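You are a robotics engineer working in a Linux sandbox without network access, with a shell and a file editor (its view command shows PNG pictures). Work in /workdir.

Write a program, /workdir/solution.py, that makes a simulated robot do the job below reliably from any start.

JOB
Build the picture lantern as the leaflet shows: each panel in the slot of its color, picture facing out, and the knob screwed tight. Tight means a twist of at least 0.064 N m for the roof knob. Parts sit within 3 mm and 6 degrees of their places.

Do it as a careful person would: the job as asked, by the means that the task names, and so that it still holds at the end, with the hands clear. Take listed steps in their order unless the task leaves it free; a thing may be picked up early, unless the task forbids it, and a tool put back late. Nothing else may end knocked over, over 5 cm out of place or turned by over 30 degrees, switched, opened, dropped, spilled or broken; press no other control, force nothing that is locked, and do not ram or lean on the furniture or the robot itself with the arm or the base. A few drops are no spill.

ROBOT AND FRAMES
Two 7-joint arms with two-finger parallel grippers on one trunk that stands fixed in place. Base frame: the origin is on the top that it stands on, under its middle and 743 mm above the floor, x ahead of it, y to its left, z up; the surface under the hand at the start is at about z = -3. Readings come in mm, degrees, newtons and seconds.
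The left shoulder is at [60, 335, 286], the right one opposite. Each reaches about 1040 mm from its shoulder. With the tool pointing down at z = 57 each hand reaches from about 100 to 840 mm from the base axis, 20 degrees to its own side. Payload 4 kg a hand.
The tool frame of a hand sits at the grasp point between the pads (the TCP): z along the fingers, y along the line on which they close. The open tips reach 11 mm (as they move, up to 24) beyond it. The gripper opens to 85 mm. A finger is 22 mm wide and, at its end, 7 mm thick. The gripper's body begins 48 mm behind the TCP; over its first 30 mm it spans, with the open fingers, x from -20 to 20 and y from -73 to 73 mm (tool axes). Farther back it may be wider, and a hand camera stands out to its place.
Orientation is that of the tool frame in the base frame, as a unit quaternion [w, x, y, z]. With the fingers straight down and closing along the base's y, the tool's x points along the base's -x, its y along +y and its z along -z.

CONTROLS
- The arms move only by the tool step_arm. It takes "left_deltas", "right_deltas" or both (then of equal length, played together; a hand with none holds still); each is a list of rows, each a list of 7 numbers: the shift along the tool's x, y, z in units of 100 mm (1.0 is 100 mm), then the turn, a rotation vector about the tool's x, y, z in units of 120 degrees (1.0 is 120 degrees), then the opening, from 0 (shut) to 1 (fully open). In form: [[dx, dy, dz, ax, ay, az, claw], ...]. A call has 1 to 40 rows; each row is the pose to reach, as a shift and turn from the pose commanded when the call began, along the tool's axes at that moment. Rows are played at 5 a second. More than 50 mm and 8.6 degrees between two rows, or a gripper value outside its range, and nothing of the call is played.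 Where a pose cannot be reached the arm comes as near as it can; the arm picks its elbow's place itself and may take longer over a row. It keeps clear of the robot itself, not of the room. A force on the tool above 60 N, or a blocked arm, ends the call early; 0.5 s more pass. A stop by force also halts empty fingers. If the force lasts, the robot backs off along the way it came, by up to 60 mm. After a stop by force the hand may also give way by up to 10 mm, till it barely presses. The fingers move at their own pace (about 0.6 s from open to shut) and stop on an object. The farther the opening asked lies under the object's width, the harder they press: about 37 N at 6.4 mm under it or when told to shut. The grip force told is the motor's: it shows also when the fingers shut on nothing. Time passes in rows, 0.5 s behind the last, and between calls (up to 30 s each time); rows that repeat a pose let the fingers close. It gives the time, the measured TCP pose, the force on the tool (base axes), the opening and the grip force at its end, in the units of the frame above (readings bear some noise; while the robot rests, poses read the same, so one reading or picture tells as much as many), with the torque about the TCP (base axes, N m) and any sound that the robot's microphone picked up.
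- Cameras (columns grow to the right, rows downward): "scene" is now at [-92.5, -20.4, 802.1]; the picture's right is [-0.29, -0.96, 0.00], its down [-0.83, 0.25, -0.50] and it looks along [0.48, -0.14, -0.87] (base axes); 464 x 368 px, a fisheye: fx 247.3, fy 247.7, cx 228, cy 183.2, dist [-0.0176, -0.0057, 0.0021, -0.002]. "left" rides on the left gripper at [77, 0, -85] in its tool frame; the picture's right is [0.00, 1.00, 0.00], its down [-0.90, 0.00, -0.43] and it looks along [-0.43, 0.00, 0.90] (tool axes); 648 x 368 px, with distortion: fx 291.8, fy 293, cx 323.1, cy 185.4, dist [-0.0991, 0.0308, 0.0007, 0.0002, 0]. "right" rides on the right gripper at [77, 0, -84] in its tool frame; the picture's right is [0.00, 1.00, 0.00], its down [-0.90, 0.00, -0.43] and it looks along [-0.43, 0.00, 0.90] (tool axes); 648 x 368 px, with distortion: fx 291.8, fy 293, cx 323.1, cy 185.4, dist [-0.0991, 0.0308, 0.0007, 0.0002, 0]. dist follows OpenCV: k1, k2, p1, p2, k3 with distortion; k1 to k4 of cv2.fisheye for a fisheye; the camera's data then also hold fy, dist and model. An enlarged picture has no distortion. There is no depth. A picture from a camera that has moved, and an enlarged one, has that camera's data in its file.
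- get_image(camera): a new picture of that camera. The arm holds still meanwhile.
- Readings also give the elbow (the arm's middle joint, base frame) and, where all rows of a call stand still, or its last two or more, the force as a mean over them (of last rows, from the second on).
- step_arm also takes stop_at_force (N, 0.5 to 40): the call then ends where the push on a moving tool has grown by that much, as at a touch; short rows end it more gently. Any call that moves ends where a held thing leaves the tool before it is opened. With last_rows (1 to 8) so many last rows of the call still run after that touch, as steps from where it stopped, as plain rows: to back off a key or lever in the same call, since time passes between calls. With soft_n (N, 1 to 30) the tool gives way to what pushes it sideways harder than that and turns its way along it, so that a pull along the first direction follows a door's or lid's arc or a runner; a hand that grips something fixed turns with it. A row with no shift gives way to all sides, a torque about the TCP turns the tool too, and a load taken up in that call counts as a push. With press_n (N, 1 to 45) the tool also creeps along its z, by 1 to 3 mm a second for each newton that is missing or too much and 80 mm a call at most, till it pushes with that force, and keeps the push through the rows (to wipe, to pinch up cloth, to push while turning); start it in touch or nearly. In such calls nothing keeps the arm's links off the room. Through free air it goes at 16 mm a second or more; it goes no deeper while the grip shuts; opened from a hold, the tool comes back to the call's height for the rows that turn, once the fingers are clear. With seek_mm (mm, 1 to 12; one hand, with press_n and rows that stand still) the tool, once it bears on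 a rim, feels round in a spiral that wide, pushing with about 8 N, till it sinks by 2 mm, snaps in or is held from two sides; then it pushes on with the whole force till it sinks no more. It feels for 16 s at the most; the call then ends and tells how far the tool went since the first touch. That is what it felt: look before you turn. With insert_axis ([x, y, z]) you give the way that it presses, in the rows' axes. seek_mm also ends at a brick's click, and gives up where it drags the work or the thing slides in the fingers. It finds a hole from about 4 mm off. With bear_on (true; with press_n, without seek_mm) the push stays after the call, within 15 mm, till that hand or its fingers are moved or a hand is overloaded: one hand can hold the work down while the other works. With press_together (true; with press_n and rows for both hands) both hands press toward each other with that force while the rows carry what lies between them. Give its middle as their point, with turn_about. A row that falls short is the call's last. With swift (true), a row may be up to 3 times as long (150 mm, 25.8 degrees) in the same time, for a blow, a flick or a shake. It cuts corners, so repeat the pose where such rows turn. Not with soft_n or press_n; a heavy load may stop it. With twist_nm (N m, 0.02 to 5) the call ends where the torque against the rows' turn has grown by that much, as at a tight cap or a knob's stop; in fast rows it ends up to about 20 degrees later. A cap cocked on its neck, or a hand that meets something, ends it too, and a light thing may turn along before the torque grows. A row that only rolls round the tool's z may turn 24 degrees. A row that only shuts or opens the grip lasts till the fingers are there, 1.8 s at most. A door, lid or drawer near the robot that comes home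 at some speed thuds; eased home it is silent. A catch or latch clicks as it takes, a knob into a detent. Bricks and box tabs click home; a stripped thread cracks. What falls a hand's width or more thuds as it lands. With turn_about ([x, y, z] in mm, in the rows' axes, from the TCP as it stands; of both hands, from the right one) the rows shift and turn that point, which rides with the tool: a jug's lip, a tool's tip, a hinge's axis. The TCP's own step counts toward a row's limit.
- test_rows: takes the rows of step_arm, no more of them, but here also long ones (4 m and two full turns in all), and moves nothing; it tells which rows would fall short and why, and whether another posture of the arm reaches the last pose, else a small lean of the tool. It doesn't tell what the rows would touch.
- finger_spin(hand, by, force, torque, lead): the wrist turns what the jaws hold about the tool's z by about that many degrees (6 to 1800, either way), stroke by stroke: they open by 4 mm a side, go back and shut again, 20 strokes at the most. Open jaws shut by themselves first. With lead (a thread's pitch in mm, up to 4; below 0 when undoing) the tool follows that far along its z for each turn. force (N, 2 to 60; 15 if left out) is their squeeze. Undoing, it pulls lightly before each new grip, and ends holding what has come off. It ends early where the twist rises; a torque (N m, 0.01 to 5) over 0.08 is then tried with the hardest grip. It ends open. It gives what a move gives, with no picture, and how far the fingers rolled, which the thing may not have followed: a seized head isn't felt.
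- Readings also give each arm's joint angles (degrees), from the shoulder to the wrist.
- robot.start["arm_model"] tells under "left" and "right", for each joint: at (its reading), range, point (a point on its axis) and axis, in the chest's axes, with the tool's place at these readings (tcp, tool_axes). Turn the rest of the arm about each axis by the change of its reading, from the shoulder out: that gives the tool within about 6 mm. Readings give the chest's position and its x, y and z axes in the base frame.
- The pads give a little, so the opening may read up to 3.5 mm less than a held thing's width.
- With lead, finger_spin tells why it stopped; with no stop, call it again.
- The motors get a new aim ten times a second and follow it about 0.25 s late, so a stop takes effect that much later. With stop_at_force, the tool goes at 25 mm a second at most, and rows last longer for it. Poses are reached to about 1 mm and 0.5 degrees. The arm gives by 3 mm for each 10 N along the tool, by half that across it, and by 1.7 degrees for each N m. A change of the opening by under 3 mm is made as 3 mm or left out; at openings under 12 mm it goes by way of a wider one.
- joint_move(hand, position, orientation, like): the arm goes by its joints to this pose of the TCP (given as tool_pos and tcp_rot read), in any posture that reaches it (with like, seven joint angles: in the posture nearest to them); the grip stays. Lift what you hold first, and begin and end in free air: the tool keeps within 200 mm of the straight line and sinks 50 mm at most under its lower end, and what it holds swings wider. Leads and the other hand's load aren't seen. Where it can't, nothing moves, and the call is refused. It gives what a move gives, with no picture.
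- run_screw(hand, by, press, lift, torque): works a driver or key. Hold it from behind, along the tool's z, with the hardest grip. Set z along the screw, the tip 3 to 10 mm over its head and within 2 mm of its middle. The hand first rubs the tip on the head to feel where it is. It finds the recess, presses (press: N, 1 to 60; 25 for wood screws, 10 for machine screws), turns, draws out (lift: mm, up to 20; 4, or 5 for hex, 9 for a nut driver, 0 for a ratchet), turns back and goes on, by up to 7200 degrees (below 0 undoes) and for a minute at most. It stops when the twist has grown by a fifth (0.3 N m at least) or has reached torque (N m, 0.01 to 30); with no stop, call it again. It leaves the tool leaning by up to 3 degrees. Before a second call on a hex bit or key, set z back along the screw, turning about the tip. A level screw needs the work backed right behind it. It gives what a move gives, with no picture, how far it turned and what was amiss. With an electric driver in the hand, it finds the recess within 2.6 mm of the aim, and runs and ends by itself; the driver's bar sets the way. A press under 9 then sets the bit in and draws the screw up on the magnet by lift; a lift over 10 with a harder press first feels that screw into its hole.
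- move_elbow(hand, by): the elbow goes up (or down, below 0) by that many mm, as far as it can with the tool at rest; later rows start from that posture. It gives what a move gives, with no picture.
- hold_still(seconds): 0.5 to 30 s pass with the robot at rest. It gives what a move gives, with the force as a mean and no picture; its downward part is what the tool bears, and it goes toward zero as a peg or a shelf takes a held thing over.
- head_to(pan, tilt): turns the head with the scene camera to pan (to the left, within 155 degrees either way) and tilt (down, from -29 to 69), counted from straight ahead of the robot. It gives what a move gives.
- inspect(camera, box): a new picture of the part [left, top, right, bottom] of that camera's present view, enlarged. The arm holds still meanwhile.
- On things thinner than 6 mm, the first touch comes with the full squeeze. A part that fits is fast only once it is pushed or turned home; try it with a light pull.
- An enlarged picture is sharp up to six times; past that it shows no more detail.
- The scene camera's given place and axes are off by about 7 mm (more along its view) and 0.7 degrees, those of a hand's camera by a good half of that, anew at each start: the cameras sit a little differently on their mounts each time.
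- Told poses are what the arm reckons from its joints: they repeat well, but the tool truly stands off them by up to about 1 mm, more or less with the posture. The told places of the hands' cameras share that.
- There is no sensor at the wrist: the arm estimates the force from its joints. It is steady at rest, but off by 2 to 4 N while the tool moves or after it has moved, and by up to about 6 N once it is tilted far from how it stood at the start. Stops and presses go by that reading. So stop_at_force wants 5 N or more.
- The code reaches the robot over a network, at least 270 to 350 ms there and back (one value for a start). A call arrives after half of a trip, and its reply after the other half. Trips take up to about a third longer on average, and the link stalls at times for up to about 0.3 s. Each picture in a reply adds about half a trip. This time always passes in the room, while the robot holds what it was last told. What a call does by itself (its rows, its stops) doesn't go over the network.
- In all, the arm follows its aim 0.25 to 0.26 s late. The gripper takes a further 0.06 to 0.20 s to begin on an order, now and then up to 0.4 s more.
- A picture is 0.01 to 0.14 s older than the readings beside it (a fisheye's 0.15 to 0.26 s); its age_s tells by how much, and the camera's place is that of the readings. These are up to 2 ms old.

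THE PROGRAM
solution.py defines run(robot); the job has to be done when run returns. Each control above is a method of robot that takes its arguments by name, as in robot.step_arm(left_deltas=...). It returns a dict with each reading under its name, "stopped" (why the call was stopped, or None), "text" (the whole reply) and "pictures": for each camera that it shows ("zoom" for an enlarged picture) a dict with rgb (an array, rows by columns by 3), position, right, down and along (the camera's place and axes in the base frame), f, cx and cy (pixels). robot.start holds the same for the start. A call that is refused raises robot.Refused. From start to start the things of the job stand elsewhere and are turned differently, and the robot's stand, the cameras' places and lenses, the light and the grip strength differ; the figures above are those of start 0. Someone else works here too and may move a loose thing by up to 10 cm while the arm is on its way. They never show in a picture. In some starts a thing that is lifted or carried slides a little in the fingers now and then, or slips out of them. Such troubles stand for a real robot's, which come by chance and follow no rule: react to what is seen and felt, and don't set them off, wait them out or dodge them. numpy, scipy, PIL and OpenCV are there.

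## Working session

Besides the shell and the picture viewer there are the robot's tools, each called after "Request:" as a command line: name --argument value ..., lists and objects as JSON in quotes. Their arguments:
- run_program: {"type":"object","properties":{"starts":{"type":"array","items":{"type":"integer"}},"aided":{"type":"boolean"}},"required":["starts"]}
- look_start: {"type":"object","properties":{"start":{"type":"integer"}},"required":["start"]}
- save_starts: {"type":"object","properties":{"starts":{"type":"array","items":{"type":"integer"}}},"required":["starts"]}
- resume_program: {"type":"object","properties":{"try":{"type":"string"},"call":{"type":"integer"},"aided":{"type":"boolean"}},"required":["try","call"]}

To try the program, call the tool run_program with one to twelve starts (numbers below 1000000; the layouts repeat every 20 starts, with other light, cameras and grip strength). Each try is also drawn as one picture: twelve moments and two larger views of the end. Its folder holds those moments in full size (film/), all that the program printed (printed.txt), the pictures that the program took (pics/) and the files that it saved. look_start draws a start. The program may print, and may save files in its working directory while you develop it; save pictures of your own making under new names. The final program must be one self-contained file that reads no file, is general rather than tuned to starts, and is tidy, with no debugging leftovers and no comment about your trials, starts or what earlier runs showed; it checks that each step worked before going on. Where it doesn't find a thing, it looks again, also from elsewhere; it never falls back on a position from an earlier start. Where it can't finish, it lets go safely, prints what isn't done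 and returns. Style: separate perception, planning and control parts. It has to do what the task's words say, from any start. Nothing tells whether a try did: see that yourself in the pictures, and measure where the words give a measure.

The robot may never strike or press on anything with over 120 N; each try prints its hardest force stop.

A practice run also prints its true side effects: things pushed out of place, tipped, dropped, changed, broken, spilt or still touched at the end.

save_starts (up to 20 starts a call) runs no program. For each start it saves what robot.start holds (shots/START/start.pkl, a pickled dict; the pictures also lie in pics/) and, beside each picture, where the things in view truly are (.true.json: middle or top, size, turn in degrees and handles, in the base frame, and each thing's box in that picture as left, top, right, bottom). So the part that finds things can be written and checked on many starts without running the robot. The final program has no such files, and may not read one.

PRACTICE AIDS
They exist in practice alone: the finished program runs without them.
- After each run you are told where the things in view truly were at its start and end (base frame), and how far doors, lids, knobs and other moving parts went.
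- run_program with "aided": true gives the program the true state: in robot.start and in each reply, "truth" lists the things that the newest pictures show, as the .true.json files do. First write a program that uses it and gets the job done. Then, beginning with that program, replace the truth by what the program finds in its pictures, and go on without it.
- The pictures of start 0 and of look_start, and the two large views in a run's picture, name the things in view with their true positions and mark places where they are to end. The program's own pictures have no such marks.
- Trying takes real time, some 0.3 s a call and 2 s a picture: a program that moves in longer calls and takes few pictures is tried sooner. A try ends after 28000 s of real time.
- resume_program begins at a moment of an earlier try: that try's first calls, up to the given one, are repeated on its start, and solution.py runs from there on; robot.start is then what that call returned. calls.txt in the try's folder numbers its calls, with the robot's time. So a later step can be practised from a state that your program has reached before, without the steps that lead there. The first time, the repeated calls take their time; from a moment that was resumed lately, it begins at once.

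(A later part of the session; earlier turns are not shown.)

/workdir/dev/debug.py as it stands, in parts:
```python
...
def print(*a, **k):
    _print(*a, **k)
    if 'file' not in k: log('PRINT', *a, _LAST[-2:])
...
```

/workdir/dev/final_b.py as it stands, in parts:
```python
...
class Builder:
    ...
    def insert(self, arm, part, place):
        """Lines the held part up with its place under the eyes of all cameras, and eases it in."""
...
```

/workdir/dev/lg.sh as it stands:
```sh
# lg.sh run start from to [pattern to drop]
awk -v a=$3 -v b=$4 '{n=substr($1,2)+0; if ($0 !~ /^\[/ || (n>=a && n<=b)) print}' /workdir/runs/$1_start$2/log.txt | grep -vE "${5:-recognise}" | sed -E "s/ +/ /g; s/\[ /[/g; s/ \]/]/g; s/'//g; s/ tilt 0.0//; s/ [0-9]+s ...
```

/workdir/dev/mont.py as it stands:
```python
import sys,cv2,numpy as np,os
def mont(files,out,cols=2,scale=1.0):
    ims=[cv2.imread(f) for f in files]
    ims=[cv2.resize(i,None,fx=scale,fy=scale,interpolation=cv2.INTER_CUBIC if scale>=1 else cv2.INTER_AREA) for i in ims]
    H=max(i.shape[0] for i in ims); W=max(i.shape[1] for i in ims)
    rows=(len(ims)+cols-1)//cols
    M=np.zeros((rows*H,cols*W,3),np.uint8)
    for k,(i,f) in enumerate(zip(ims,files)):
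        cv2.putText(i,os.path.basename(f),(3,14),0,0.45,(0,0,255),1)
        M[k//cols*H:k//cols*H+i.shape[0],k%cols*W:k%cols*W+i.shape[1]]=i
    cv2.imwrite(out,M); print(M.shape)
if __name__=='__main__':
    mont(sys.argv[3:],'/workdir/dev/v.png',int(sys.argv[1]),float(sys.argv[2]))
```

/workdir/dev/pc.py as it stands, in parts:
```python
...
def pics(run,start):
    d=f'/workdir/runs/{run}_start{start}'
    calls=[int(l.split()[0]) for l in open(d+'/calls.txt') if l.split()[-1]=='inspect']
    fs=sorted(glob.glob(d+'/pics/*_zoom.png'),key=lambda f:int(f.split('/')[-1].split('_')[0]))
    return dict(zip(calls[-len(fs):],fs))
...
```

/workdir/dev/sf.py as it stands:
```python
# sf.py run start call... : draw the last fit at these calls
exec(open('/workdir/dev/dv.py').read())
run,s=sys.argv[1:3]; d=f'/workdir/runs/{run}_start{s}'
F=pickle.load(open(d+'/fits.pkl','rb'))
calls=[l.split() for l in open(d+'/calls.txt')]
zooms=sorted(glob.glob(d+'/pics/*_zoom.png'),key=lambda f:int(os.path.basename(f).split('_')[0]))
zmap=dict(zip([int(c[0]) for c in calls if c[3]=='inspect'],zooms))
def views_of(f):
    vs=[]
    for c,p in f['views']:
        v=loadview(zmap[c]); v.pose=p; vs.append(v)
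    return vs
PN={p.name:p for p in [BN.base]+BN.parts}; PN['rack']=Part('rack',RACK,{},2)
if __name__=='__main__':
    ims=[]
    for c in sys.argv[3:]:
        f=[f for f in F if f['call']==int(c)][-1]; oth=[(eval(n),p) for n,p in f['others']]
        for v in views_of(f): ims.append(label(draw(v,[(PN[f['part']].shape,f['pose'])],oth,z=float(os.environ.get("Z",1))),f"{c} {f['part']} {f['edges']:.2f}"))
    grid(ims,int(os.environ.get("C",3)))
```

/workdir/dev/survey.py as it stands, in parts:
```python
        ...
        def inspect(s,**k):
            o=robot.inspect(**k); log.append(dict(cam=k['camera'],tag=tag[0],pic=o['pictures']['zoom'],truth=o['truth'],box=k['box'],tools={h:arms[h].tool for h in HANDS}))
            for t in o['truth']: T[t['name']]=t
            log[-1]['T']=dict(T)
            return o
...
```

```bash
cd /workdir && cat > solution.py <<'E'
def run(robot):
    def show(tag, r):
        print(tag, r["right_gripper_width"], r["right_grip_force"], r["right_force"], r["right_tool_pos"], r["stopped"], [l for l in r["text"].split("\n") if "sound" in l or "heard" in l])
    for w in (31, 58, 30, 58, 29):
        r = robot.step_arm(right_deltas=[[0, 0, 0, 0, 0, 0, w / 85]] * 2)
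        show(w, r)
    robot.inspect(camera="right", box=[180, 100, 460, 300])
E
```

```text
(no output)
```

Request:
resume_program --try "035_start59" --call 76

```text
start 59: the program ran to its end; ended at 167 s after 6 calls; force stops 0; side effects: lantern light is still touched; picture: runs/040_start59/film.png
truly, at the start (base frame, mm): tulip panel middle [402.0, 31.0, 46.0], turned -83.0 degrees; sun panel middle [364.0, 344.0, 46.0], turned -83.0 degrees; leaf panel middle [377.0, 239.0, 46.0], turned -83.0 degrees; snowflake panel middle [415.0, -73.0, 46.0], turned -83.0 degrees; battery tea light middle [167.0, 275.0, 20.0], turned 73.0 degrees; lantern roof middle [210.0, -12.0, 31.0], turned 8.0 degrees; roof knob middle [255.0, -103.0, 18.0], turned 62.0 degrees; yellow t-shirt middle [397.0, 576.0, 31.0], its own corners (two of the hem, then the upper outer ends) [[411.0, 512.0, -1.0], [401.0, 560.0, -1.0], [492.0, 622.0, -1.0], [331.0, 514.0, -1.0]], the middle of its top edge [400.0, 656.0, -1.0], 19% lying open; lantern leaflet middle [580.0, 151.0, 130.0], turned -86.0 degrees; lantern base middle [272.0, 121.0, 15.0], turned -83.0 degrees; lantern board middle [322.0, 127.0, 8.0], turned -83.0 degrees; folded yellow t-shirt middle [520.0, -294.0, 37.0], turned -82.0 degrees; folded yellow t-shirt middle [532.0, -300.0, 16.0], turned -84.0 degrees; shirts board middle [520.0, -297.0, 2.0], turned -83.0 degrees
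truly, at the end (base frame, mm): tulip panel middle [402.0, 31.0, 46.0], turned -83.0 degrees; sun panel middle [364.0, 344.0, 46.0], turned -83.0 degrees; leaf panel middle [377.0, 239.0, 46.0], turned -83.0 degrees; battery tea light middle [167.0, 276.0, 20.0], turned 72.0 degrees; lantern roof middle [210.0, -12.0, 31.0], turned 8.0 degrees; lantern base middle [272.0, 121.0, 15.0], turned -83.0 degrees; lantern board middle [322.0, 127.0, 8.0], turned -83.0 degrees; yellow t-shirt middle [397.0, 576.0, 31.0], its own corners (two of the hem, then the upper outer ends) [[411.0, 512.0, -1.0], [401.0, 560.0, -1.0], [492.0, 622.0, -1.0], [331.0, 514.0, -1.0]], the middle of its top edge [400.0, 656.0, -1.0], 19% lying open; lantern leaflet middle [580.0, 151.0, 130.0], turned -86.0 degrees
31 35.6 22.0 [-2.0, -1.1, 1.1] [167.9, 272.1, 35.2] None []
58 58.0 0.1 [-2.1, -1.2, 0.9] [167.9, 272.0, 35.1] None []
30 35.1 23.2 [-2.0, -1.3, 1.1] [167.9, 272.1, 35.3] None []
58 58.0 0.1 [-2.0, -1.2, 0.8] [168.0, 272.1, 35.2] None []
29 34.4 24.2 [-2.1, -1.2, 1.0] [167.7, 272.2, 35.7] None []
```

```bash
cd /workdir && for s in 83 85 78 84; do echo "== $s"; grep finger_spin runs/035_start$s/calls.txt | cut -c1-150 | awk '{printf "%s(%s) ", $1, $2; for(i=5;i<=NF;i++) printf "%s ", $i}'; echo; done; for d in runs/03[124]_*; do echo -n "$(grep -c finger_spin $d/calls.txt) "; done; echo; sh dev/lg.sh 034 71 325 446 | grep -E "spin|measure|STOP" | cut -c1-150 | tail -42
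```

```text
== 83
335(687.0) 340(704.3) 345(720.1) 350(735.7) 355(751.5) 360(767.0) 365(782.4) 370(798.1) 375(813.6) 380(829.3) 385(845.3) 390(861.1) 395(877.0) 400(892.7) 405(908.4) 410(924.0) 415(939.5) 420(955.0) 425(975.1) 430(996.2) 503(1139.3) 
== 85
330(688.1) 335(705.5) 340(721.4) 345(737.4) 350(753.2) 355(769.2) 360(784.9) 365(800.8) 370(816.8) 375(832.7) 380(848.5) 385(864.5) 390(880.7) 395(896.8) 400(913.4) 405(929.5) 410(945.8) 415(961.5) 420(977.5) 425(998.0) 430(1019.4) 
== 78
447(963.0) 452(980.9) 457(996.7) 462(1013.0) 467(1028.6) 472(1044.3) 477(1059.6) 482(1075.0) 487(1091.2) 492(1107.4) 497(1123.4) 502(1138.7) 507(1154.8) 512(1170.8) 517(1186.1) 522(1201.6) 527(1217.6) 532(1233.7) 537(1254.2) 542(1275.6) 
== 84
338(659.7) 343(676.3) 348(691.7) 353(707.2) 358(723.0) 363(738.5) 368(754.0) 373(769.6) 378(785.1) 383(800.5) 388(815.9) 393(831.5) 398(847.1) 403(862.9) 408(879.1) 413(894.9) 418(911.3) 423(926.9) 428(947.1) 433(968.1) 
20 20 20 20 20 20 20 20 20 20 20 20 20 20 20 20 20 20 20 20 20 20 20 20 20 20 20 20 
[338] finger_spin 120.0 [34 31 -38 102 22 55 57]
[341] measure knob [0.01 -0.15 6.07 0.23 0. 0.] [0.72/0.94, 0.90/0.97] roof [272.7 -37.2 81.4] yaw 3.3 
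[343] finger_spin 120.0 [34 31 -38 103 23 55 57]
[346] measure knob [0.03 -0.07 5.53 1.71 -0.22 0.] [0.65/0.93, 0.86/0.98] roof [270.7 -38.7 81.5] yaw 5.9 
[348] finger_spin 120.0 [34 31 -38 102 23 54 56]
[351] measure knob [-0. -0.07 5.13 1.85 -0.21 0.] [0.68/0.91, 0.86/0.96] roof [270.8 -38.7 81.4] yaw 6.1 
[353] finger_spin 120.0 [34 31 -38 102 23 55 56]
[356] measure knob [-0.02 -0.18 4.85 0.2 -0.21 0.] [0.75/0.89, 0.91/0.95] roof [270.7 -38.5 81.4] yaw 6.2 
[358] finger_spin 120.0 [34 31 -38 103 23 54 56]
[361] measure knob [0.01 -0.03 4.25 1.78 0.23 0.] [0.70/0.92, 0.85/0.98] roof [270.5 -38.5 81.2] yaw 6.2 
[363] finger_spin 120.0 [34 31 -38 102 23 55 56]
[366] measure knob [-0.07 -0.03 4.1 0.8 -0.01 0.] [0.77/0.91, 0.85/0.95] roof [270.9 -38.3 81.3] yaw 6.1 
[368] finger_spin 120.0 [34 31 -39 103 23 55 56]
[371] measure knob [0.03 0.03 3.4 2.48 -0.29 0.] [0.72/0.94, 0.87/0.99] roof [270.6 -38.8 81.3] yaw 6.2 
[373] finger_spin 120.0 [34 31 -39 102 23 55 56]
[376] measure knob [0.04 -0.04 3.17 1.97 -0.35 0.] [0.70/0.93, 0.87/0.97] roof [270.5 -38.7 81.3] yaw 6.2 
[378] finger_spin 120.0 [34 31 -39 102 24 55 55]
[381] measure knob [-0.01 -0.13 2.82 1.56 -0.43 0.] [0.69/0.93, 0.85/0.97] roof [270.4 -38.8 81.4] yaw 6.2 
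[383] finger_spin 120.0 [34 31 -39 103 24 54 55]
[386] measure knob [-0.09 -0.3 2.77 -1.41 -0.39 0.] [0.71/0.88, 0.89/0.96] roof [270.8 -38. 81.4] yaw 6.4 
[388] finger_spin 120.0 [34 31 -39 103 24 55 55]
[391] measure knob [-0.04 -0.34 2.36 -1.54 -1.24 0.] [0.70/0.93, 0.88/0.96] roof [270.5 -38.8 81.3] yaw 6.2 
[393] finger_spin 120.0 [34 31 -39 103 24 54 55]
[396] measure knob [-0.07 -0.34 1.92 -1.34 -0.89 0.] [0.70/0.93, 0.87/0.94] roof [270.3 -38.8 81.3] yaw 6.2 
[398] finger_spin 120.0 [33 32 -39 103 24 54 55]
[401] measure knob [-0.17 -0.29 1.5 -1.14 0.03 0.] [0.68/0.92, 0.88/0.95] roof [270.5 -38.6 81.3] yaw 6.3 
[403] finger_spin 120.0 [33 32 -39 103 24 54 55]
[406] measure knob [-0. -0.38 1.14 -1.21 -1.26 0.] [0.66/0.91, 0.86/0.95] roof [270.1 -38.9 81.3] yaw 6.3 
[408] finger_spin 120.0 [33 31 -39 103 24 54 55]
[411] measure knob [-0.17 -0.25 0.55 -1.21 -0.35 0.] [0.73/0.92, 0.86/0.94] roof [271.3 -37.4 81.4] yaw 6.1 
[413] finger_spin 120.0 [34 32 -39 103 24 54 55]
[416] measure knob [-0.14 -0.35 0.36 -1.61 -0.52 0.] [0.72/0.92, 0.86/0.95] roof [272. -37.3 81.5] yaw 5.9 
[418] STOP finger_spin the twist at the wrist rose to the torque asked for
[418] finger_spin 18.0 [49 27 -16 103 10 52 -17]
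[421] measure knob [0.21 -0.08 -0. 1.41 -1.06 0.] [0.62/0.94, 0.93/0.94] roof [272.4 -35.9 81.5] yaw 4.1 
[423] STOP finger_spin the twist at the wrist rose to the torque asked for
[423] finger_spin 18.0 [51 27 -13 103 8 51 -29]
[426] measure knob [0.14 0.09 -0.17 0.91 -0.41 0.] [0.59/0.90, 0.91/0.96] roof [273. -36.2 81.6] yaw 2.1 
[431] measure roof [-1.64 -3.02 -0.15 0.3 0.25 -2.28] [0.69/1.00, 0.78/0.94] base [273.6 -34.2 5.6] yaw 5.3 
[435] measure roof [-0.23 -0.43 0.28 0.05 0.09 -0.09] [0.69/1.00, 0.79/0.93] base [273.7 -34.1 5.6] yaw 5.4 
[440] measure knob [0.08 0.02 -0.06 0.6 -0.34 0.] [0.63/0.92, 0.95/0.98] roof [273.4 -34.5 81.5] yaw 5.2 
[443] measure roof [-0.45 0.13 -0.06 0.28 0.12 -0.06] [0.68/1.00, 0.81/0.94] base [273.7 -34. 5.6] yaw 5.2 
```

View /workdir/runs/035_start85/film.png

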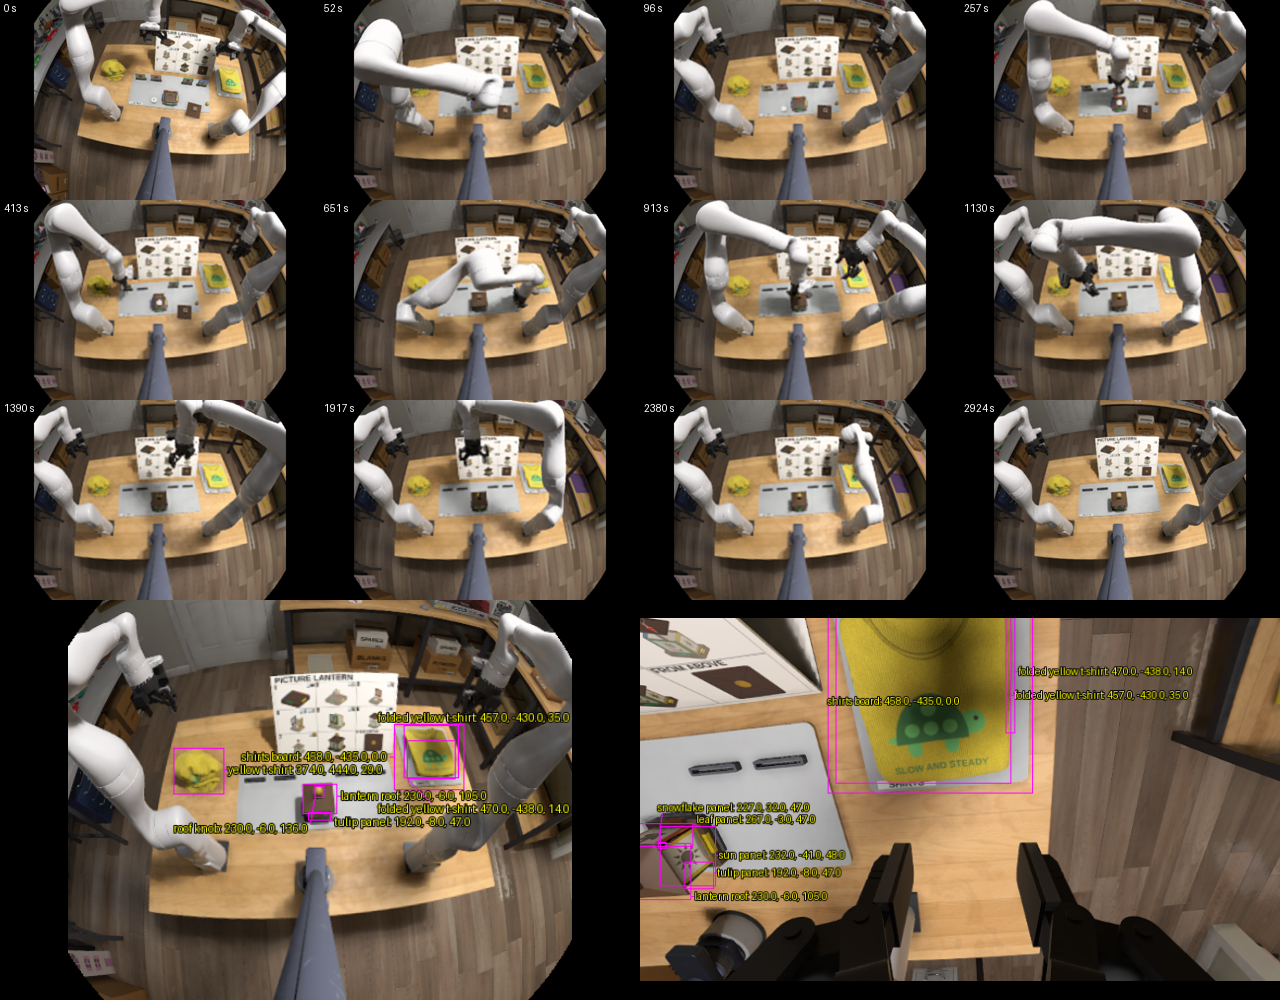

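```bash
cd /workdir && cat dev/pc.py; sed -n 425,470p runs/035_start85/calls.txt | awk '{printf "%s %s %s; ", $1,$2,$4}'; echo; sed -n 330,470p dev/final_b.py
```

```text
"""pc.py run start cols scale call... : montage of the pictures of these calls"""
import sys,glob,subprocess
def pics(run,start):
    d=f'/workdir/runs/{run}_start{start}'
    calls=[int(l.split()[0]) for l in open(d+'/calls.txt') if l.split()[-1]=='inspect']
    fs=sorted(glob.glob(d+'/pics/*_zoom.png'),key=lambda f:int(f.split('/')[-1].split('_')[0]))
    return dict(zip(calls[-len(fs):],fs))
if __name__=='__main__':
    m=pics(*sys.argv[1:3])
    subprocess.run(['python','/workdir/dev/mont.py',*sys.argv[3:5],*[m[int(c)] for c in sys.argv[5:] if int(c) in m]])
425 998.0 finger_spin; 426 998.4 inspect; 427 998.9 inspect; 428 999.5 inspect; 429 1007.1 step_arm; 430 1019.4 finger_spin; 431 1019.7 inspect; 432 1020.3 inspect; 433 1020.8 inspect; 434 1028.7 step_arm; 435 1030.5 step_arm; 436 1034.2 step_arm; 437 1038.6 step_arm; 438 1039.8 step_arm; 439 1040.2 inspect; 440 1041.0 inspect; 441 1041.6 inspect; 442 1046.9 step_arm; 443 1047.3 inspect; 444 1051.7 step_arm; 445 1052.2 inspect; 446 1054.2 inspect; 447 1054.8 inspect; 448 1062.3 step_arm; 449 1063.4 step_arm; 450 1068.0 step_arm; 451 1068.4 inspect; 452 1071.7 step_arm; 453 1073.4 step_arm; 454 1074.8 step_arm; 455 1076.8 step_arm; 456 1080.4 step_arm; 457 1081.5 step_arm; 458 1081.9 inspect; 459 1082.5 inspect; 460 1083.1 inspect; 461 1088.3 step_arm; 462 1088.6 inspect; 463 1089.2 inspect; 464 1089.8 inspect; 465 1098.4 step_arm; 466 1098.8 inspect; 467 1099.3 inspect; 468 1099.9 inspect; 469 1103.8 step_arm; 470 1105.7 step_arm; 
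    def pose(self):
        return self.holder.pose @ self.offset

    def moved(self, step):
        return replace(self, offset=self.offset @ step)

    def turned(self, degrees):
        return self.moved(turn(z=degrees))

    def facing(self, part):
        """This place in the one of its right turns that is nearest to the part's."""
        degrees = heading((inv(self.pose) @ part.pose)[:3, 0])
        step = {0: 0.01, 4: 90}.get(part.folds, 360)
        return self.turned(step * round(degrees / step))

    def misfit(self, part):
        """How far the part's foot is beside and above this place, and by how much the part is turned from it."""
        step = step_between(self.facing(part).pose, part.pose)
        return norm(step[:2]), step[2], norm(step[3:])

    def holds(self, part):
        beside, above, turned = self.misfit(part)
        return beside < 2.4 and -4 < above < 2.1 and turned < 5


class Bench:
    """The kit, and what is known of where its parts are."""

    def __init__(self):
        mark = np.linspace((43.8, -14, 17.5), (43.8, 14, 17.5), 6)
        marks = {colour: apply(side, mark) for colour, side in SLOTS.items()}
        corners = [(0, -30.5, 13), (0, 30.5, 13), (0, 30.5, 77.5), (0, -30.5, 77.5), (0, -30.5, 13)]
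        frame = np.vstack([np.linspace(a, b, 6, endpoint=False) for a, b in itertools.pairwise(corners)])
        pane = apply(shift(z=46) @ turn(y=90), ring(22, 0, 12))
        self.base = base = Part("base", BASE, marks | {"brown": ring(27, 17, 12)}, 1)
        flame, cup = rings(4, (1.5, 24), (1.5, 28)), rings(10, (14, 5), (14, 15))
        self.light = Part("tea light", LIGHT, {"amber": flame, "white": cup}, 0, Place(base, shift(z=13), 5, True))
        self.panels = [Part(f"{colour} panel", PANEL, {colour: frame, "beige": pane}, 2,
                            Place(base, side @ shift(36, 0, 4), 14, True)) for colour, side in SLOTS.items()]
        self.roof = Part("roof", ROOF, {"brown": rings(8, (44, 10), (32, 15), (12, 36))},
                         4, Place(base, shift(z=75), 9, True))
        self.knob = Part("knob", KNOB, {"amber": rings(7, (10, 3), (10, 12), (5, 19))},
                         0, Place(self.roof, shift(z=45.4), THREAD_LENGTH, True))
        self.parts = [self.light, *self.panels, self.roof, self.knob]
        self.board_turn = np.eye(4)

    @property
    def board(self):
        return self.base.pose @ self.board_turn

    def racks(self):
        return [Part("rack", RACK, {}, 2, pose=self.board @ rack) for rack in RACKS]

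    def standing(self, *without):
        """The bodies that can hide something."""
        things = [self.base, *self.parts, *self.racks()] if self.base.pose is not None else []
        return [(STAND, np.eye(4))] + [thing.body for thing in things if thing.pose is not None and not any(
            thing is other or (thing.name == other.name and gap(thing.pose, other.pose)[0] < 30) for other in without)]

    def obstacles(self, *without):
        return self.standing(*without) + self.ground

    @property
    def ground(self):
        return [(shape, self.board) for shape in (TABLE, BOARD, JIG)]

    @property
    def verge(self):
        return [(VERGE, self.board)]


# ======================================================================================
# Perception: fitting the models to pictures
# ======================================================================================

OPPONENT = np.array([[0.33, 0.34, 0.33], [0.9, -0.9, 0.0], [0.45, 0.45, -0.9]], np.float32)
EDGE_CONTRAST = 2.5


class View:
    """An enlarged, undistorted picture and the pose of its camera."""

    def __init__(self, picture, correction=np.eye(4)):
        self.rgb = np.asarray(picture["rgb"], np.float32)
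        self.focal = picture["f"]
        self.centre = np.array([picture["cx"], picture["cy"]], float)
        self.told = camera_pose(picture)
        self.pose = self.told @ correction
        self.tones = cv2.GaussianBlur(self.rgb, (0, 0), 0.7) @ OPPONENT.T

    @property
    def eye(self):
        return self.pose[:3, 3]

    def project(self, points):
        local = (points - self.eye) @ self.pose[:3, :3]
        return self.centre + self.focal * local[..., :2] / np.maximum(local[..., 2:], 1.0)

    def ray(self, pixel):
        return unit(self.pose[:3, :3] @ np.r_[(pixel - self.centre) / self.focal, 1])

    def scale(self, point):
        """Pixels per mm at a point."""
        return self.focal / max((point - self.eye) @ self.pose[:3, 2], 1.0)

    def contains(self, pixels, border=3):
        return ((pixels > border) & (pixels < np.array(self.rgb.shape[1::-1]) - 1 - border)).all(axis=-1)


def camera_pose(picture):
    pose = shift(*picture["position"])
    pose[:3, :3] = Rotation.from_matrix(np.c_[picture["right"], picture["down"], picture["along"]]).as_matrix()
    return pose


def sample(image, pixels):
    flat = pixels.reshape(len(pixels), -1, 2).astype(np.float32)
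    values = cv2.remap(image, flat, None, cv2.INTER_LINEAR, borderMode=cv2.BORDER_REPLICATE)
    return values.reshape(pixels.shape[:-1] + image.shape[2:])


def unhidden(points, eye, others, margin=1.0):
    """Whether the eye sees each point past the other (shape, pose) bodies."""
    seen = np.ones(len(points), bool)
    for shape, pose in others:
        towards, middle = unit(points - eye), apply(pose, shape.middle) - eye
        near = seen & (norm(np.cross(towards, middle), axis=1) < shape.radius + 2 * margin)
        if near.any():
            back = inv(pose)
            local = apply(back, points[near] - 2.5 * margin * towards[near])
            seen[near] = ~shape.hides(local, apply(back, eye), margin)
    return seen


def seen_edges(shape, pose, view, others, most=400):
    """The shape's edge points in view: model points, their pixels and their normals in the picture."""
    index = shape.visible(apply(inv(pose), view.eye))
    index = index[view.contains(view.project(apply(pose, shape.points[index])))]
    index = index[:: len(index) // most + 1]
    index = index[unhidden(apply(pose, shape.points[index]), view.eye, others)]
    points = shape.points[index]
```

```bash
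cd /workdir && python - <<'E'
import sys; sys.path.insert(0,'dev')
from pc import pics
from mont import mont
a,b=pics('035',85),pics('035',83)
mont([a[431],a[432],a[433],b[431],b[432],b[433]],'dev/v.png',3,0.75)
E
```

```text
(696, 1458, 3)
```

View /workdir/dev/v.png

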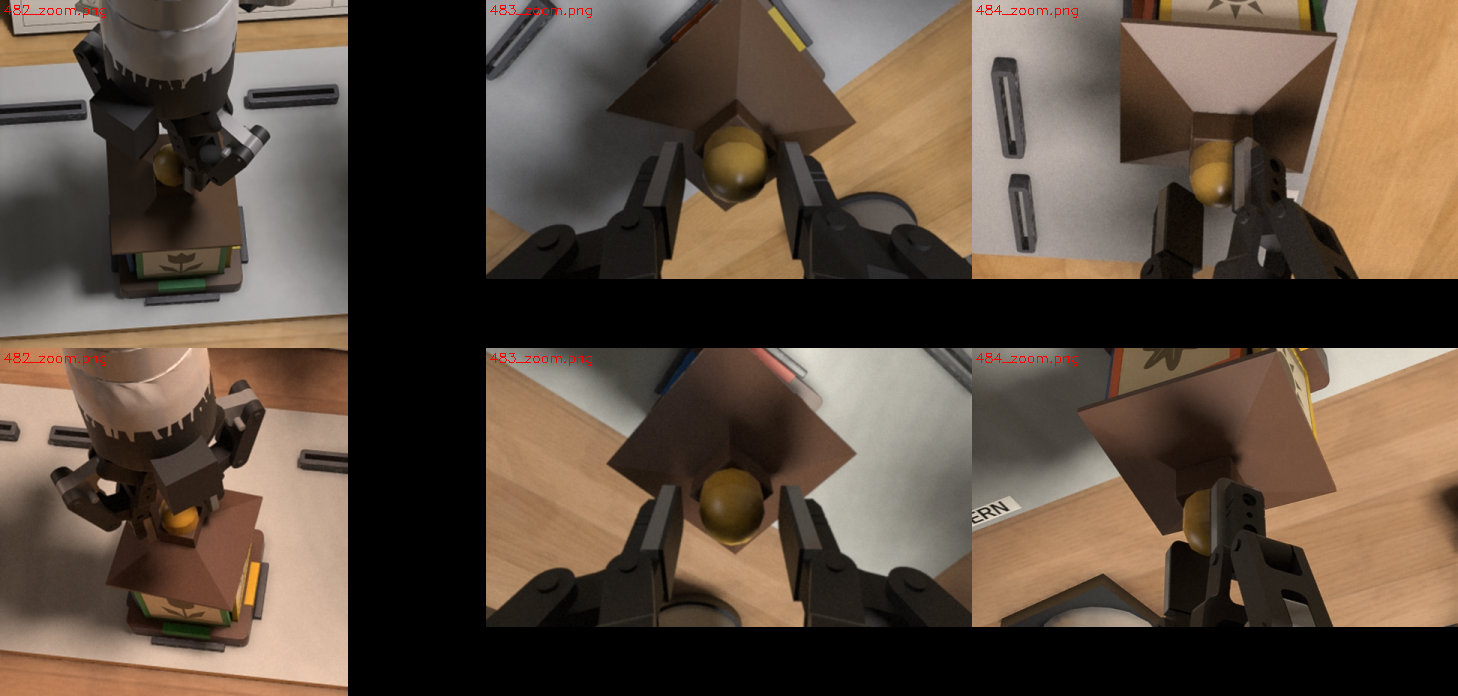

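```bash
cd /workdir && sed -n 470,790p dev/final_b.py
```

```text
    points = shape.points[index]
    pixels = view.project(apply(pose, points))
    along = unit(view.project(apply(pose, points + 0.1 * shape.tangents[index])) - pixels)
    return points, pixels, along[:, ::-1] * [1, -1]


class EdgeMatches:
    """For each edge point of a model, the strongest picture edges that cross its normal."""

    def __init__(self, view, points, pixels, normals, reach):
        self.view, self.points, self.pixels, self.normals = view, points, pixels, normals
        across = np.arange(-int(reach) - 3, int(reach) + 4)
        line = pixels[:, None] + across[None, :, None] * normals[:, None]
        tangents = (normals[:, ::-1] * [-1, 1])[:, None]
        profile = np.mean([sample(view.tones, line + k * tangents) for k in (-3, -1.5, 0, 1.5, 3)], axis=0)
        slope = norm(profile[:, 2:] - profile[:, :-2], axis=2) / 2
        before, peak, after = slope[:, :-2], slope[:, 1:-1], slope[:, 2:]
        offsets = across[2:-2] + (after - before) / np.maximum(4 * peak - 2 * before - 2 * after, 1e-6)
        peak = np.where((peak > before) & (peak >= after), peak, 0)
        best = np.argsort(-peak, axis=1)[:, :4]
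        self.offsets = np.take_along_axis(offsets, best, axis=1).clip(-99, 99)
        contrast = np.take_along_axis(peak, best, axis=1)
        self.clarity = contrast**2 / (contrast**2 + EDGE_CONTRAST**2)
        self.weights = self.clarity * (0.4 + np.sqrt(np.minimum(contrast, 25) / 25))

    def travel(self, pose):
        """How far the points lie along their normals at this pose."""
        return ((self.view.project(apply(pose, self.points)) - self.pixels) * self.normals).sum(axis=1)

    def equations(self, pose, blur):
        """Normal equations for the step that draws the points to the picture edges near them."""
        now = self.travel(pose)
        misses = self.offsets - now[:, None]
        pull = self.weights * np.exp(-0.5 * (misses / blur) ** 2)
        pull /= pull.sum(axis=1, keepdims=True) + 0.25
        slopes = np.stack([(self.travel(pose @ nudge(step)) - now) / 0.01 for step in 0.01 * np.eye(6)], axis=1)
        trust = 0.1 / blur**2
        return trust * slopes.T @ (slopes * pull.sum(axis=1)[:, None]), trust * slopes.T @ (pull * misses).sum(axis=1)

    def support(self, pose, blur):
        misses = self.offsets - self.travel(pose)[:, None]
        return (self.clarity * np.exp(-0.5 * (misses / blur) ** 4)).max(axis=1)


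@dataclass
class Fit:
    pose: np.ndarray
    support: float  # the share of the model's edges that the pictures show


def fit_edges(shape, start, views, others=(), reach=3.0, doubt=(5, 5, 5, 10, 10, 10), slack=0.0):
    """Draws the model from the start pose onto the pictures' edges that lie within reach.

    doubt: how far the start may be off along and about its axes; slack: how far the views may disagree.
    """
    pose, stiffness = start, np.diag(1 / np.square(doubt))
    scales = [view.scale(apply(start, shape.middle)) for view in views]
    for spread in (*np.geomspace(reach / 2, 0.2, 4), 0.0):
        stage = []
        for view, scale in zip(views, scales):
            edges = seen_edges(shape, pose, view, others)
            blur = max(0.7, max(spread, slack) * scale)
            if len(edges[0]) >= 8:
                stage.append((EdgeMatches(view, *edges, 2.5 * blur + 1), blur, max(1.3, (0.22 + slack) * scale)))
        if not stage:
            return Fit(start, 0.0)
        for _ in range(4):
            systems = [matches.equations(pose, blur) for matches, blur, _ in stage]
            matrix = stiffness + sum(system[0] for system in systems)
            vector = stiffness @ step_between(pose, start) + sum(system[1] for system in systems)
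            pose = pose @ nudge(np.linalg.solve(matrix, vector))
    return Fit(pose, float(np.concatenate([matches.support(pose, width) for matches, _, width in stage]).mean()))


def fit_in_view(shape, pose, view, others):
    """Where one view shows a body of known pose; the camera's place may be off by a few mm."""
    starts = [pose] + [shift(*view.pose[:3, :3] @ offset) @ pose for offset in ring(2.5, 0, 5)]
    fits = (fit_edges(shape, start, [view], others, 2, (1, 1, 1, 0.1, 0.1, 0.2)) for start in starts)
    return max(fits, key=attrgetter("support"))


# ======================================================================================
# Perception: searching pictures for the parts
# ======================================================================================
# For each colour: hue, saturation and value, each as (none below, full from, full to, none above).

PALETTE = {
    "orange": ((-10, 4, 24, 34), (0.4, 0.58, 1, 2), (15, 45, 255, 256)),
    "amber": ((22, 32, 50, 60), (0.4, 0.62, 1, 2), (15, 45, 255, 256)),
    "yellow": ((32, 42, 64, 78), (0.35, 0.55, 1, 2), (15, 45, 255, 256)),
    "green": ((75, 100, 155, 175), (0.2, 0.4, 1, 2), (10, 30, 255, 256)),
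    "blue": ((185, 203, 230, 255), (0.25, 0.45, 1, 2), (10, 30, 255, 256)),
    "brown": ((-25, 0, 34, 50), (0.08, 0.22, 0.72, 0.9), (8, 25, 135, 185)),
    "beige": ((-61, -60, 300, 301), (-1, 0, 0.42, 0.58), (10, 30, 255, 256)),
    "white": ((-61, -60, 300, 301), (-1, 0, 0.2, 0.36), (50, 110, 255, 256)),
}
TEMPLATE_RADIUS = 32  # pixels
EDGE_BINS = 8


def likeness(rgb, colour):
    """How well each pixel of a picture fits a colour, from 0 to 1."""
    hue, saturation, value = cv2.split(cv2.cvtColor(rgb, cv2.COLOR_RGB2HSV))
    levels = ((hue + 60) % 360 - 60, saturation, value)
    return np.prod([np.interp(level, steps, [0, 1, 1, 0]) for level, steps in zip(levels, PALETTE[colour])], axis=0)


def paint_match(part, pose, views, others=()):
    """How well the views show the part's colours where the pose has them, from 0 to 1."""
    shown = []
    for colour, points in part.paint.items():
        points, found = apply(pose, points), []
        for view in views:
            pixels = view.project(points)
            seen = view.contains(pixels) & unhidden(points, view.eye, others)
            found.extend(likeness(sample(view.rgb, pixels[None]), colour)[0, seen])
        shown += [found] if found else []
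    return float(np.sqrt(np.mean(shown[0]) * np.concatenate(shown).mean())) if shown else 0.0


def credit(breadth):
    """How much a match counts: a part seen edge-on, or mostly hidden, matches any stripe."""
    return np.interp(breadth, [0.1, 0.6], [0.68, 1])


def exposure(shape, pose, view, others):
    """The breadth that the view shows of the shape."""
    seen = unhidden(apply(pose, shape.probes[::4]), view.eye, others)
    return seen.mean() * shape.breadth(apply(inv(pose), view.eye) - shape.middle)


@lru_cache(maxsize=8)
def templates(part, distance):
    """The part's looks from all sides: its turns in a camera, and (channel, row, column) of its features in each."""
    shape, turns, features = part.shape, [], []
    paint = np.vstack(list(part.paint.values()))
    channels = np.repeat(EDGE_BINS + np.arange(len(part.paint)), [len(points) for points in part.paint.values()])
    step = 12 if part.folds else 18
    for polar in range(0, 181, step):
        count = int(30 * np.sin(np.radians(polar)) / part.folds) + 1 if part.folds else 1
        for spin in np.arange(count) * 360 / max(part.folds, 1) / count:
            side = turn(y=180 - polar) @ turn(z=spin)
            pose = shift(z=distance) @ side @ shift(*-shape.middle)
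            index = shape.visible(inv(pose)[:3, 3])
            index = index[np.linspace(0, len(index) - 1, 64).astype(int)]
            local = apply(pose, np.vstack([shape.points[index] + shape.tangents[index], shape.points[index], paint]))
            flat = (local[:, 0] + 1j * local[:, 1]) / local[:, 2] * distance * TEMPLATE_RADIUS / shape.radius
            for roll in range(0, 360, 10 if part.folds else step):
                ahead, spots = np.split(flat * np.exp(1j * np.radians(roll)), [64])
                bins = np.round(np.angle(ahead - spots[:64]) / np.pi * EDGE_BINS) % EDGE_BINS
                turns.append(turn(z=roll) @ side)
                features.append(np.c_[np.r_[bins, channels], spots.imag, spots.real].round().astype(np.int16))
    return np.array(turns), np.array(features)


def feature_maps(rgb, colours):
    """For each edge direction and each colour, how well the picture shows it at or near each pixel."""
    tones = rgb @ OPPONENT.T
    slope = (cv2.Sobel(tones, -1, 1, 0) + 1j * cv2.Sobel(tones, -1, 0, 1)) / 8
    edges = []
    for direction in np.exp(-1j * np.pi * np.arange(EDGE_BINS) / EDGE_BINS):
        turned = slope * direction
        contrast = np.maximum(norm(turned.imag, axis=2) - 1.5 * norm(turned.real, axis=2), 0)
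        edges.append(cv2.GaussianBlur(cv2.dilate(contrast / (contrast + 5), np.ones((3, 3))), (0, 0), 0.8))
    clutter = cv2.GaussianBlur(np.mean(edges, axis=0), (0, 0), 5)
    maps = [np.maximum(edge - 0.5 * clutter, 0) for edge in edges] + [likeness(rgb, colour) for colour in colours]
    return (255 * np.array(maps)).astype(np.uint8)


def best_spots(maps, features, reach):
    """For each template, its best score in the maps and the (row, column) by which it is shifted there."""
    windows = np.lib.stride_tricks.sliding_window_view(maps, (2 * reach + 1,) * 2, axis=(1, 2))[..., ::2, ::2]
    scores, spots = [], []
    for batch in np.array_split(features, len(features) // 50 + 1):
        sums = np.zeros((2, len(batch), reach + 1, reach + 1), np.uint16)
        for channel, row, column in batch.transpose(1, 2, 0):
            sums[int(channel[0] >= EDGE_BINS)] += windows[channel, row, column]
        totals = (sums[0] // 80 * (50 + sums[1] // (batch.shape[1] - 64))).reshape(len(batch), -1)
        scores.extend(totals.max(axis=1))
        spots.extend(totals.argmax(axis=1))
    return np.array(scores) / 52000, 2 * np.transpose(np.divmod(spots, reach + 1))


def search(part, view, point, span, most_tilt=180):
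    """(score, pose) of the best matches whose middle lies about level with the point and within span of it."""
    distance, scale = norm(point - view.eye), TEMPLATE_RADIUS / part.shape.radius
    reach, border = 2 * int(span * scale / 2), TEMPLATE_RADIUS + 8
    camera = placed(swing(view.pose[:3, 2], point - view.eye) @ view.pose, view.eye)
    rows, columns = np.mgrid[-reach - border:reach + border + 1, -reach - border:reach + border + 1] / scale
    plane = apply(camera, np.dstack([columns, rows, np.full(rows.shape, distance)]))
    pixels = view.project(plane)
    smooth = cv2.GaussianBlur(view.rgb, (0, 0), max(0.5, 0.5 * view.scale(point) / scale))
    maps = feature_maps(sample(smooth, pixels), part.paint) * view.contains(pixels, 0)

    turns, features = templates(part, round(2 ** (round(2 * np.log2(distance)) / 2)))
    allowed = (camera @ turns)[:, 2, 2] >= np.cos(np.radians(most_tilt))
    turns, features = turns[allowed], features[allowed] + np.int16([0, border, border])
    scores, spots = best_spots(maps, features, reach)
    scores *= credit(part.shape.breadth(turns[:, 2, :3]))
    matches = []
    for k in np.argsort(-scores)[:60]:
        ray = plane[tuple(border + spots[k])] - view.eye
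        middle = view.eye + ray * (point[2] - view.eye[2]) / min(ray[2], -1)
        matches.append((scores[k], placed(camera @ turns[k], middle) @ shift(*-part.shape.middle)))
    return matches


@dataclass
class Sighting:
    pose: np.ndarray
    edges: float
    paint: float
    exposure: float

    @property
    def match(self):
        """Ranks poses that lie close together."""
        return self.edges * np.interp(self.paint, [0, 0.6, 1], [0.2, 0.8, 1])

    @property
    def merit(self):
        """Ranks poses that may differ in every way."""
        return self.match * credit(self.exposure)


def best_fit(part, starts, views, others, doubt=(5, 5, 5, 10, 10, 10), slack=0.0, retries=12, by="match"):
    """The best of the fits from the start poses and from poses strewn round the best one."""
    def attempt(start, reach):
        fit = fit_edges(part.shape, start, views, others, reach, doubt, slack)
        return Sighting(fit.pose, fit.support, paint_match(part, fit.pose, views, others),
                        max(exposure(part.shape, fit.pose, view, others) for view in views))

    best = max((attempt(start, 2 + part.shape.radius / 20) for start in starts), key=attrgetter(by))
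    middle = shift(*part.shape.middle)
    spread = np.minimum(np.repeat([1.6, 110 / part.shape.radius], 3), np.array(doubt) / 2)
    for step in np.random.default_rng(0).normal(size=(retries, 6)) * spread:
        if best.edges > 0.93:
            break
        best = max(best, attempt(best.pose @ middle @ nudge(step) @ inv(middle), 2.0), key=attrgetter(by))
    return best


def recognise(part, view, point, others, most_tilt=180):
    """The part's best pose near a point, from one view."""
    starts = [pose for _, pose in search(part, view, point, 14 + part.shape.radius / 3, most_tilt)[:12]]
    if part.pose is not None and norm(part.middle - point) < 5:
        starts.append(part.pose)
    return best_fit(part, starts, [view], others, doubt=(10, 10, 10, 15, 15, 15), retries=6, by="merit")


def seated_guesses(part):
    """Start poses for a part that was let go in its seat, where it may lean, and how far they may be off."""
    leaning = [part.seat.facing(part).pose @ turn(y=degrees) for degrees in (0, -3, 3)]
    return [part.pose, *leaning], np.repeat([5, part.shape.radius / 13], 3)


def held_guesses(part, tool):
    """The same for a held part: it stays midway between the fingers, but it may slide along them."""
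    closing = tool[:3, 1]
    centred = shift(*closing * (closing @ (tool[:3, 3] - part.middle))) @ part.pose
    starts = [shift(z=-slide) @ centred for slide in np.arange(-8, part.slide, 4)]
    return starts, np.r_[5 - 4 * abs(closing @ part.pose[:3, :3]), [part.shape.radius / 13] * 3]


def picture_side(pose, views, others):
    """Above 0 if the views show a panel's picture on its +x side, or its blank back on the other."""
    ys, zs = np.meshgrid(np.linspace(-22, 22, 45), np.linspace(24, 68, 45))
    points = apply(pose, np.dstack([0 * ys, ys, zs]))
    vote = 0.0
    for view in views:
        facing = unit(view.eye - points[22, 22]) @ pose[:3, 0]
        pixels = view.project(points)
        seen = view.contains(pixels) & unhidden(points.reshape(-1, 3), view.eye, others).reshape(ys.shape)
        if abs(facing) > 0.25 and seen.mean() > 0.7:
            grey = cv2.GaussianBlur(sample(view.tones, pixels)[..., 0], (0, 0), 0.7)
            fine_lines = grey < 0.9 * cv2.morphologyEx(grey, cv2.MORPH_CLOSE, np.ones((9, 9))) - 5
            vote += facing * min(fine_lines[seen].mean() / 0.07 - 1, 1)
    return vote


def right_way_round(part, pose, views, others):
    """A fitted pose, turned round if it is a panel's and has the picture on the wrong side."""
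    return pose @ turn(z=180 * (part.shape is PANEL and picture_side(pose, views, others) < 0))


# ======================================================================================
# Perception: the cameras
# ======================================================================================

class Camera:
    """Takes enlarged pictures of places; carrier() gives the pose of what the camera rides on."""

    def __init__(self, robot, name, picture, carrier=lambda: np.eye(4)):
        self.robot, self.name, self.lens, self.carrier = robot, name, picture, carrier
        self.mount = inv(carrier()) @ camera_pose(picture)
        self.correction = np.eye(4)

    @property
    def pose(self):
        return self.carrier() @ self.mount @ self.correction

    def raw_pixels(self, local):
        lens, zero = self.lens, np.zeros(3)
        matrix = np.array([[lens["f"], 0, lens["cx"]], [0, lens.get("fy", lens["f"]), lens["cy"]], [0, 0, 1.0]])
        project = cv2.fisheye.projectPoints if lens.get("model") == "fisheye" else cv2.projectPoints
        return project(local[None], zero, zero, matrix, np.array(lens.get("dist", [0] * 4), float))[0].reshape(-1, 2)

    def look(self, point, radius):
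        """A view of what lies within the radius of a point, or None if the point is out of sight."""
        local = apply(inv(self.pose), point)
        size = np.array(self.lens["rgb"].shape[1::-1])
        if local[2] < 0.6 * norm(local[:2]):
            return None
        centre, *rim = self.raw_pixels(np.vstack([local, local + ring(radius, 0, 16)]))
        if (centre < 8).any() or (centre > size - 8).any():
            return None
        half = np.maximum(np.abs(rim - centre).max(axis=0), size / 12)
        window = np.r_[np.maximum(centre - half, 0), np.minimum(centre + half, size)].round().astype(int)
        reply = command(self.robot, "inspect", camera=self.name, box=window.tolist())
        return View(reply["pictures"]["zoom"], self.correction)
```

```bash
cd /workdir && cat runs/035_start85/pics/483_zoom.json; echo; ls runs/035_start85/pics | grep -v zoom | head; cat runs/035_start85/pics/000_left.json; echo; sed -n 1,30p dev/sf2.py; sed -n 790,815p dev/final_b.py
cat > solution.py <<'E'
def run(robot):
    print(robot.start["stopped"], robot.start.get("fingers rolled"))
E
```

```text
{"position": [295.4, -46.2, 236.3], "right": [-0.6007, -0.7994, 0.009], "down": [-0.7178, 0.5442, 0.4342], "along": [-0.352, 0.2543, -0.9008], "f": 418.8, "cx": 321.1, "cy": 143.2, "age_s": 0.056}
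000_left.json
000_left.png
000_right.json
000_right.png
000_scene.json
000_scene.png
002_scene.json
002_scene.png
{"position": [361.0, 139.6, 361.7], "right": [0.0022, 1.0, 0.0002], "down": [0.9021, -0.002, 0.4315], "along": [0.4315, -0.0008, -0.9021], "f": 291.8, "cx": 323.1, "cy": 185.4, "fy": 293.0, "dist": [-0.0991, 0.0308, 0.0007, 0.0002, 0], "model": "radial", "age_s": 0.036}
# sf2.py run start call : holder and part drawn together, with the per-view corrections
exec(open('/workdir/dev/sf.py').read().split("if __name__")[0])
np.set_printoptions(precision=2, suppress=True, legacy='1.25')
ims=[]
for c in sys.argv[3:]:
    h,f=[f for f in F if f['call']==int(c)][-2:]
    ho=[(eval(n),p) for n,p in h['others']]; oth=[(eval(n),p) for n,p in f['others']]
    for v0,v in zip(views_of(h),views_of(f)):
        fit=fit_edges(PN[h['part']].shape,h['pose'],[v0],ho,2,(1,1,1,.1,.1,.2))
        print(c,'eye',v.eye.round(),'support',round(fit.support,2),'shift',step_between(h['pose'],fit.pose),'points',len(seen_edges(PN[h['part']].shape,h['pose'],v,ho)[0]))
        ims.append(label(draw(v,[(PN[h['part']].shape,h['pose']),(PN[f['part']].shape,f['pose'])],[o for o in ho if o[0] is not PANEL or gap(o[1],f['pose'])[0]>30],z=float(os.environ.get("Z",1))),f"{c} {f['edges']:.2f}"))
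grid(ims,int(os.environ.get("C",3)))


def calibrate(sightings):
    """The error of a camera's mount and the pose of the level base, from (told camera pose, fitted base) pairs."""
    def unpack(x):
        return nudge(x[:6]), shift(*x[6:9]) @ turn(z=x[9])

    def misses(x):
        correction, base = unpack(x)
        steps = [step_between(base, told @ correction @ inv(told) @ seen) for told, seen in sightings]
        return np.r_[(np.array(steps) / [0.3, 0.3, 0.5, 0.4, 0.4, 0.1]).ravel(), x[:6] / [5, 5, 5, 1, 1, 1]]

    first = sightings[0][1]
    return unpack(least_squares(misses, np.r_[np.zeros(6), first[:3, 3], heading(first[:3, 0])], loss="soft_l1").x)


# ======================================================================================
# Planning: reach, routes and viewpoints
# ======================================================================================

def lean(tool):
    """The tool's angle from pointing straight down."""
    return 180 - tilt(tool)


class ArmModel:
```

Request:
save_starts --starts '[83,85]'

```text
shots/83: start.pkl, pics/000_scene.true.json, pics/000_right.true.json, pics/000_left.true.json
shots/85: start.pkl, pics/000_scene.true.json, pics/000_right.true.json, pics/000_left.true.json
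```

Request:
resume_program --try "035_start85" --call 430

```text
start 85: the program ran to its end; ended at 1020 s after 0 calls; force stops 0; side effects: none; picture: runs/042_start85/film.png
truly, at the start (base frame, mm): tulip panel middle [355.0, -101.0, 44.0], turned -86.0 degrees; sun panel middle [331.0, 213.0, 44.0], turned -86.0 degrees; leaf panel middle [339.0, 108.0, 44.0], turned -86.0 degrees; snowflake panel middle [363.0, -206.0, 44.0], turned -86.0 degrees; battery tea light middle [192.0, 92.0, 22.0], turned 163.0 degrees; lantern roof middle [173.0, -167.0, 30.0], turned 175.0 degrees; roof knob middle [234.0, -255.0, 16.0], turned -41.0 degrees; folded yellow t-shirt middle [459.0, -431.0, 35.0], turned -84.0 degrees; folded yellow t-shirt middle [470.0, -438.0, 14.0], turned -87.0 degrees; shirts board middle [458.0, -435.0, 0.0], turned -86.0 degrees; lantern leaflet middle [536.0, -65.0, 128.0], turned -85.0 degrees; lantern board middle [279.0, -2.0, 6.0], turned -86.0 degrees; lantern base middle [229.0, -6.0, 13.0], turned -86.0 degrees; yellow t-shirt middle [374.0, 444.0, 29.0], its own corners (two of the hem, then the upper outer ends) [[385.0, 379.0, -3.0], [377.0, 427.0, -3.0], [470.0, 485.0, -3.0], [305.0, 384.0, -3.0]], the middle of its top edge [381.0, 523.0, -3.0], 19% lying open
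truly, at the end (base frame, mm): tulip panel middle [192.0, -8.0, 47.0], turned -86.0 degrees; sun panel middle [233.0, -41.0, 48.0], turned 4.0 degrees; leaf panel middle [267.0, -3.0, 48.0], turned 94.0 degrees; snowflake panel middle [227.0, 32.0, 48.0], turned -176.0 degrees; lantern roof middle [232.0, -1.0, 105.0], turned -175.0 degrees; roof knob middle [232.0, -1.0, 136.0], turned -175.0 degrees; lantern base middle [230.0, -5.0, 13.0], turned -86.0 degrees; lantern board middle [279.0, -2.0, 6.0], turned -86.0 degrees; lantern leaflet middle [536.0, -65.0, 128.0], turned -85.0 degrees; folded yellow t-shirt middle [459.0, -431.0, 35.0], turned -84.0 degrees
the twist at the wrist rose to the torque asked for 9.0
```

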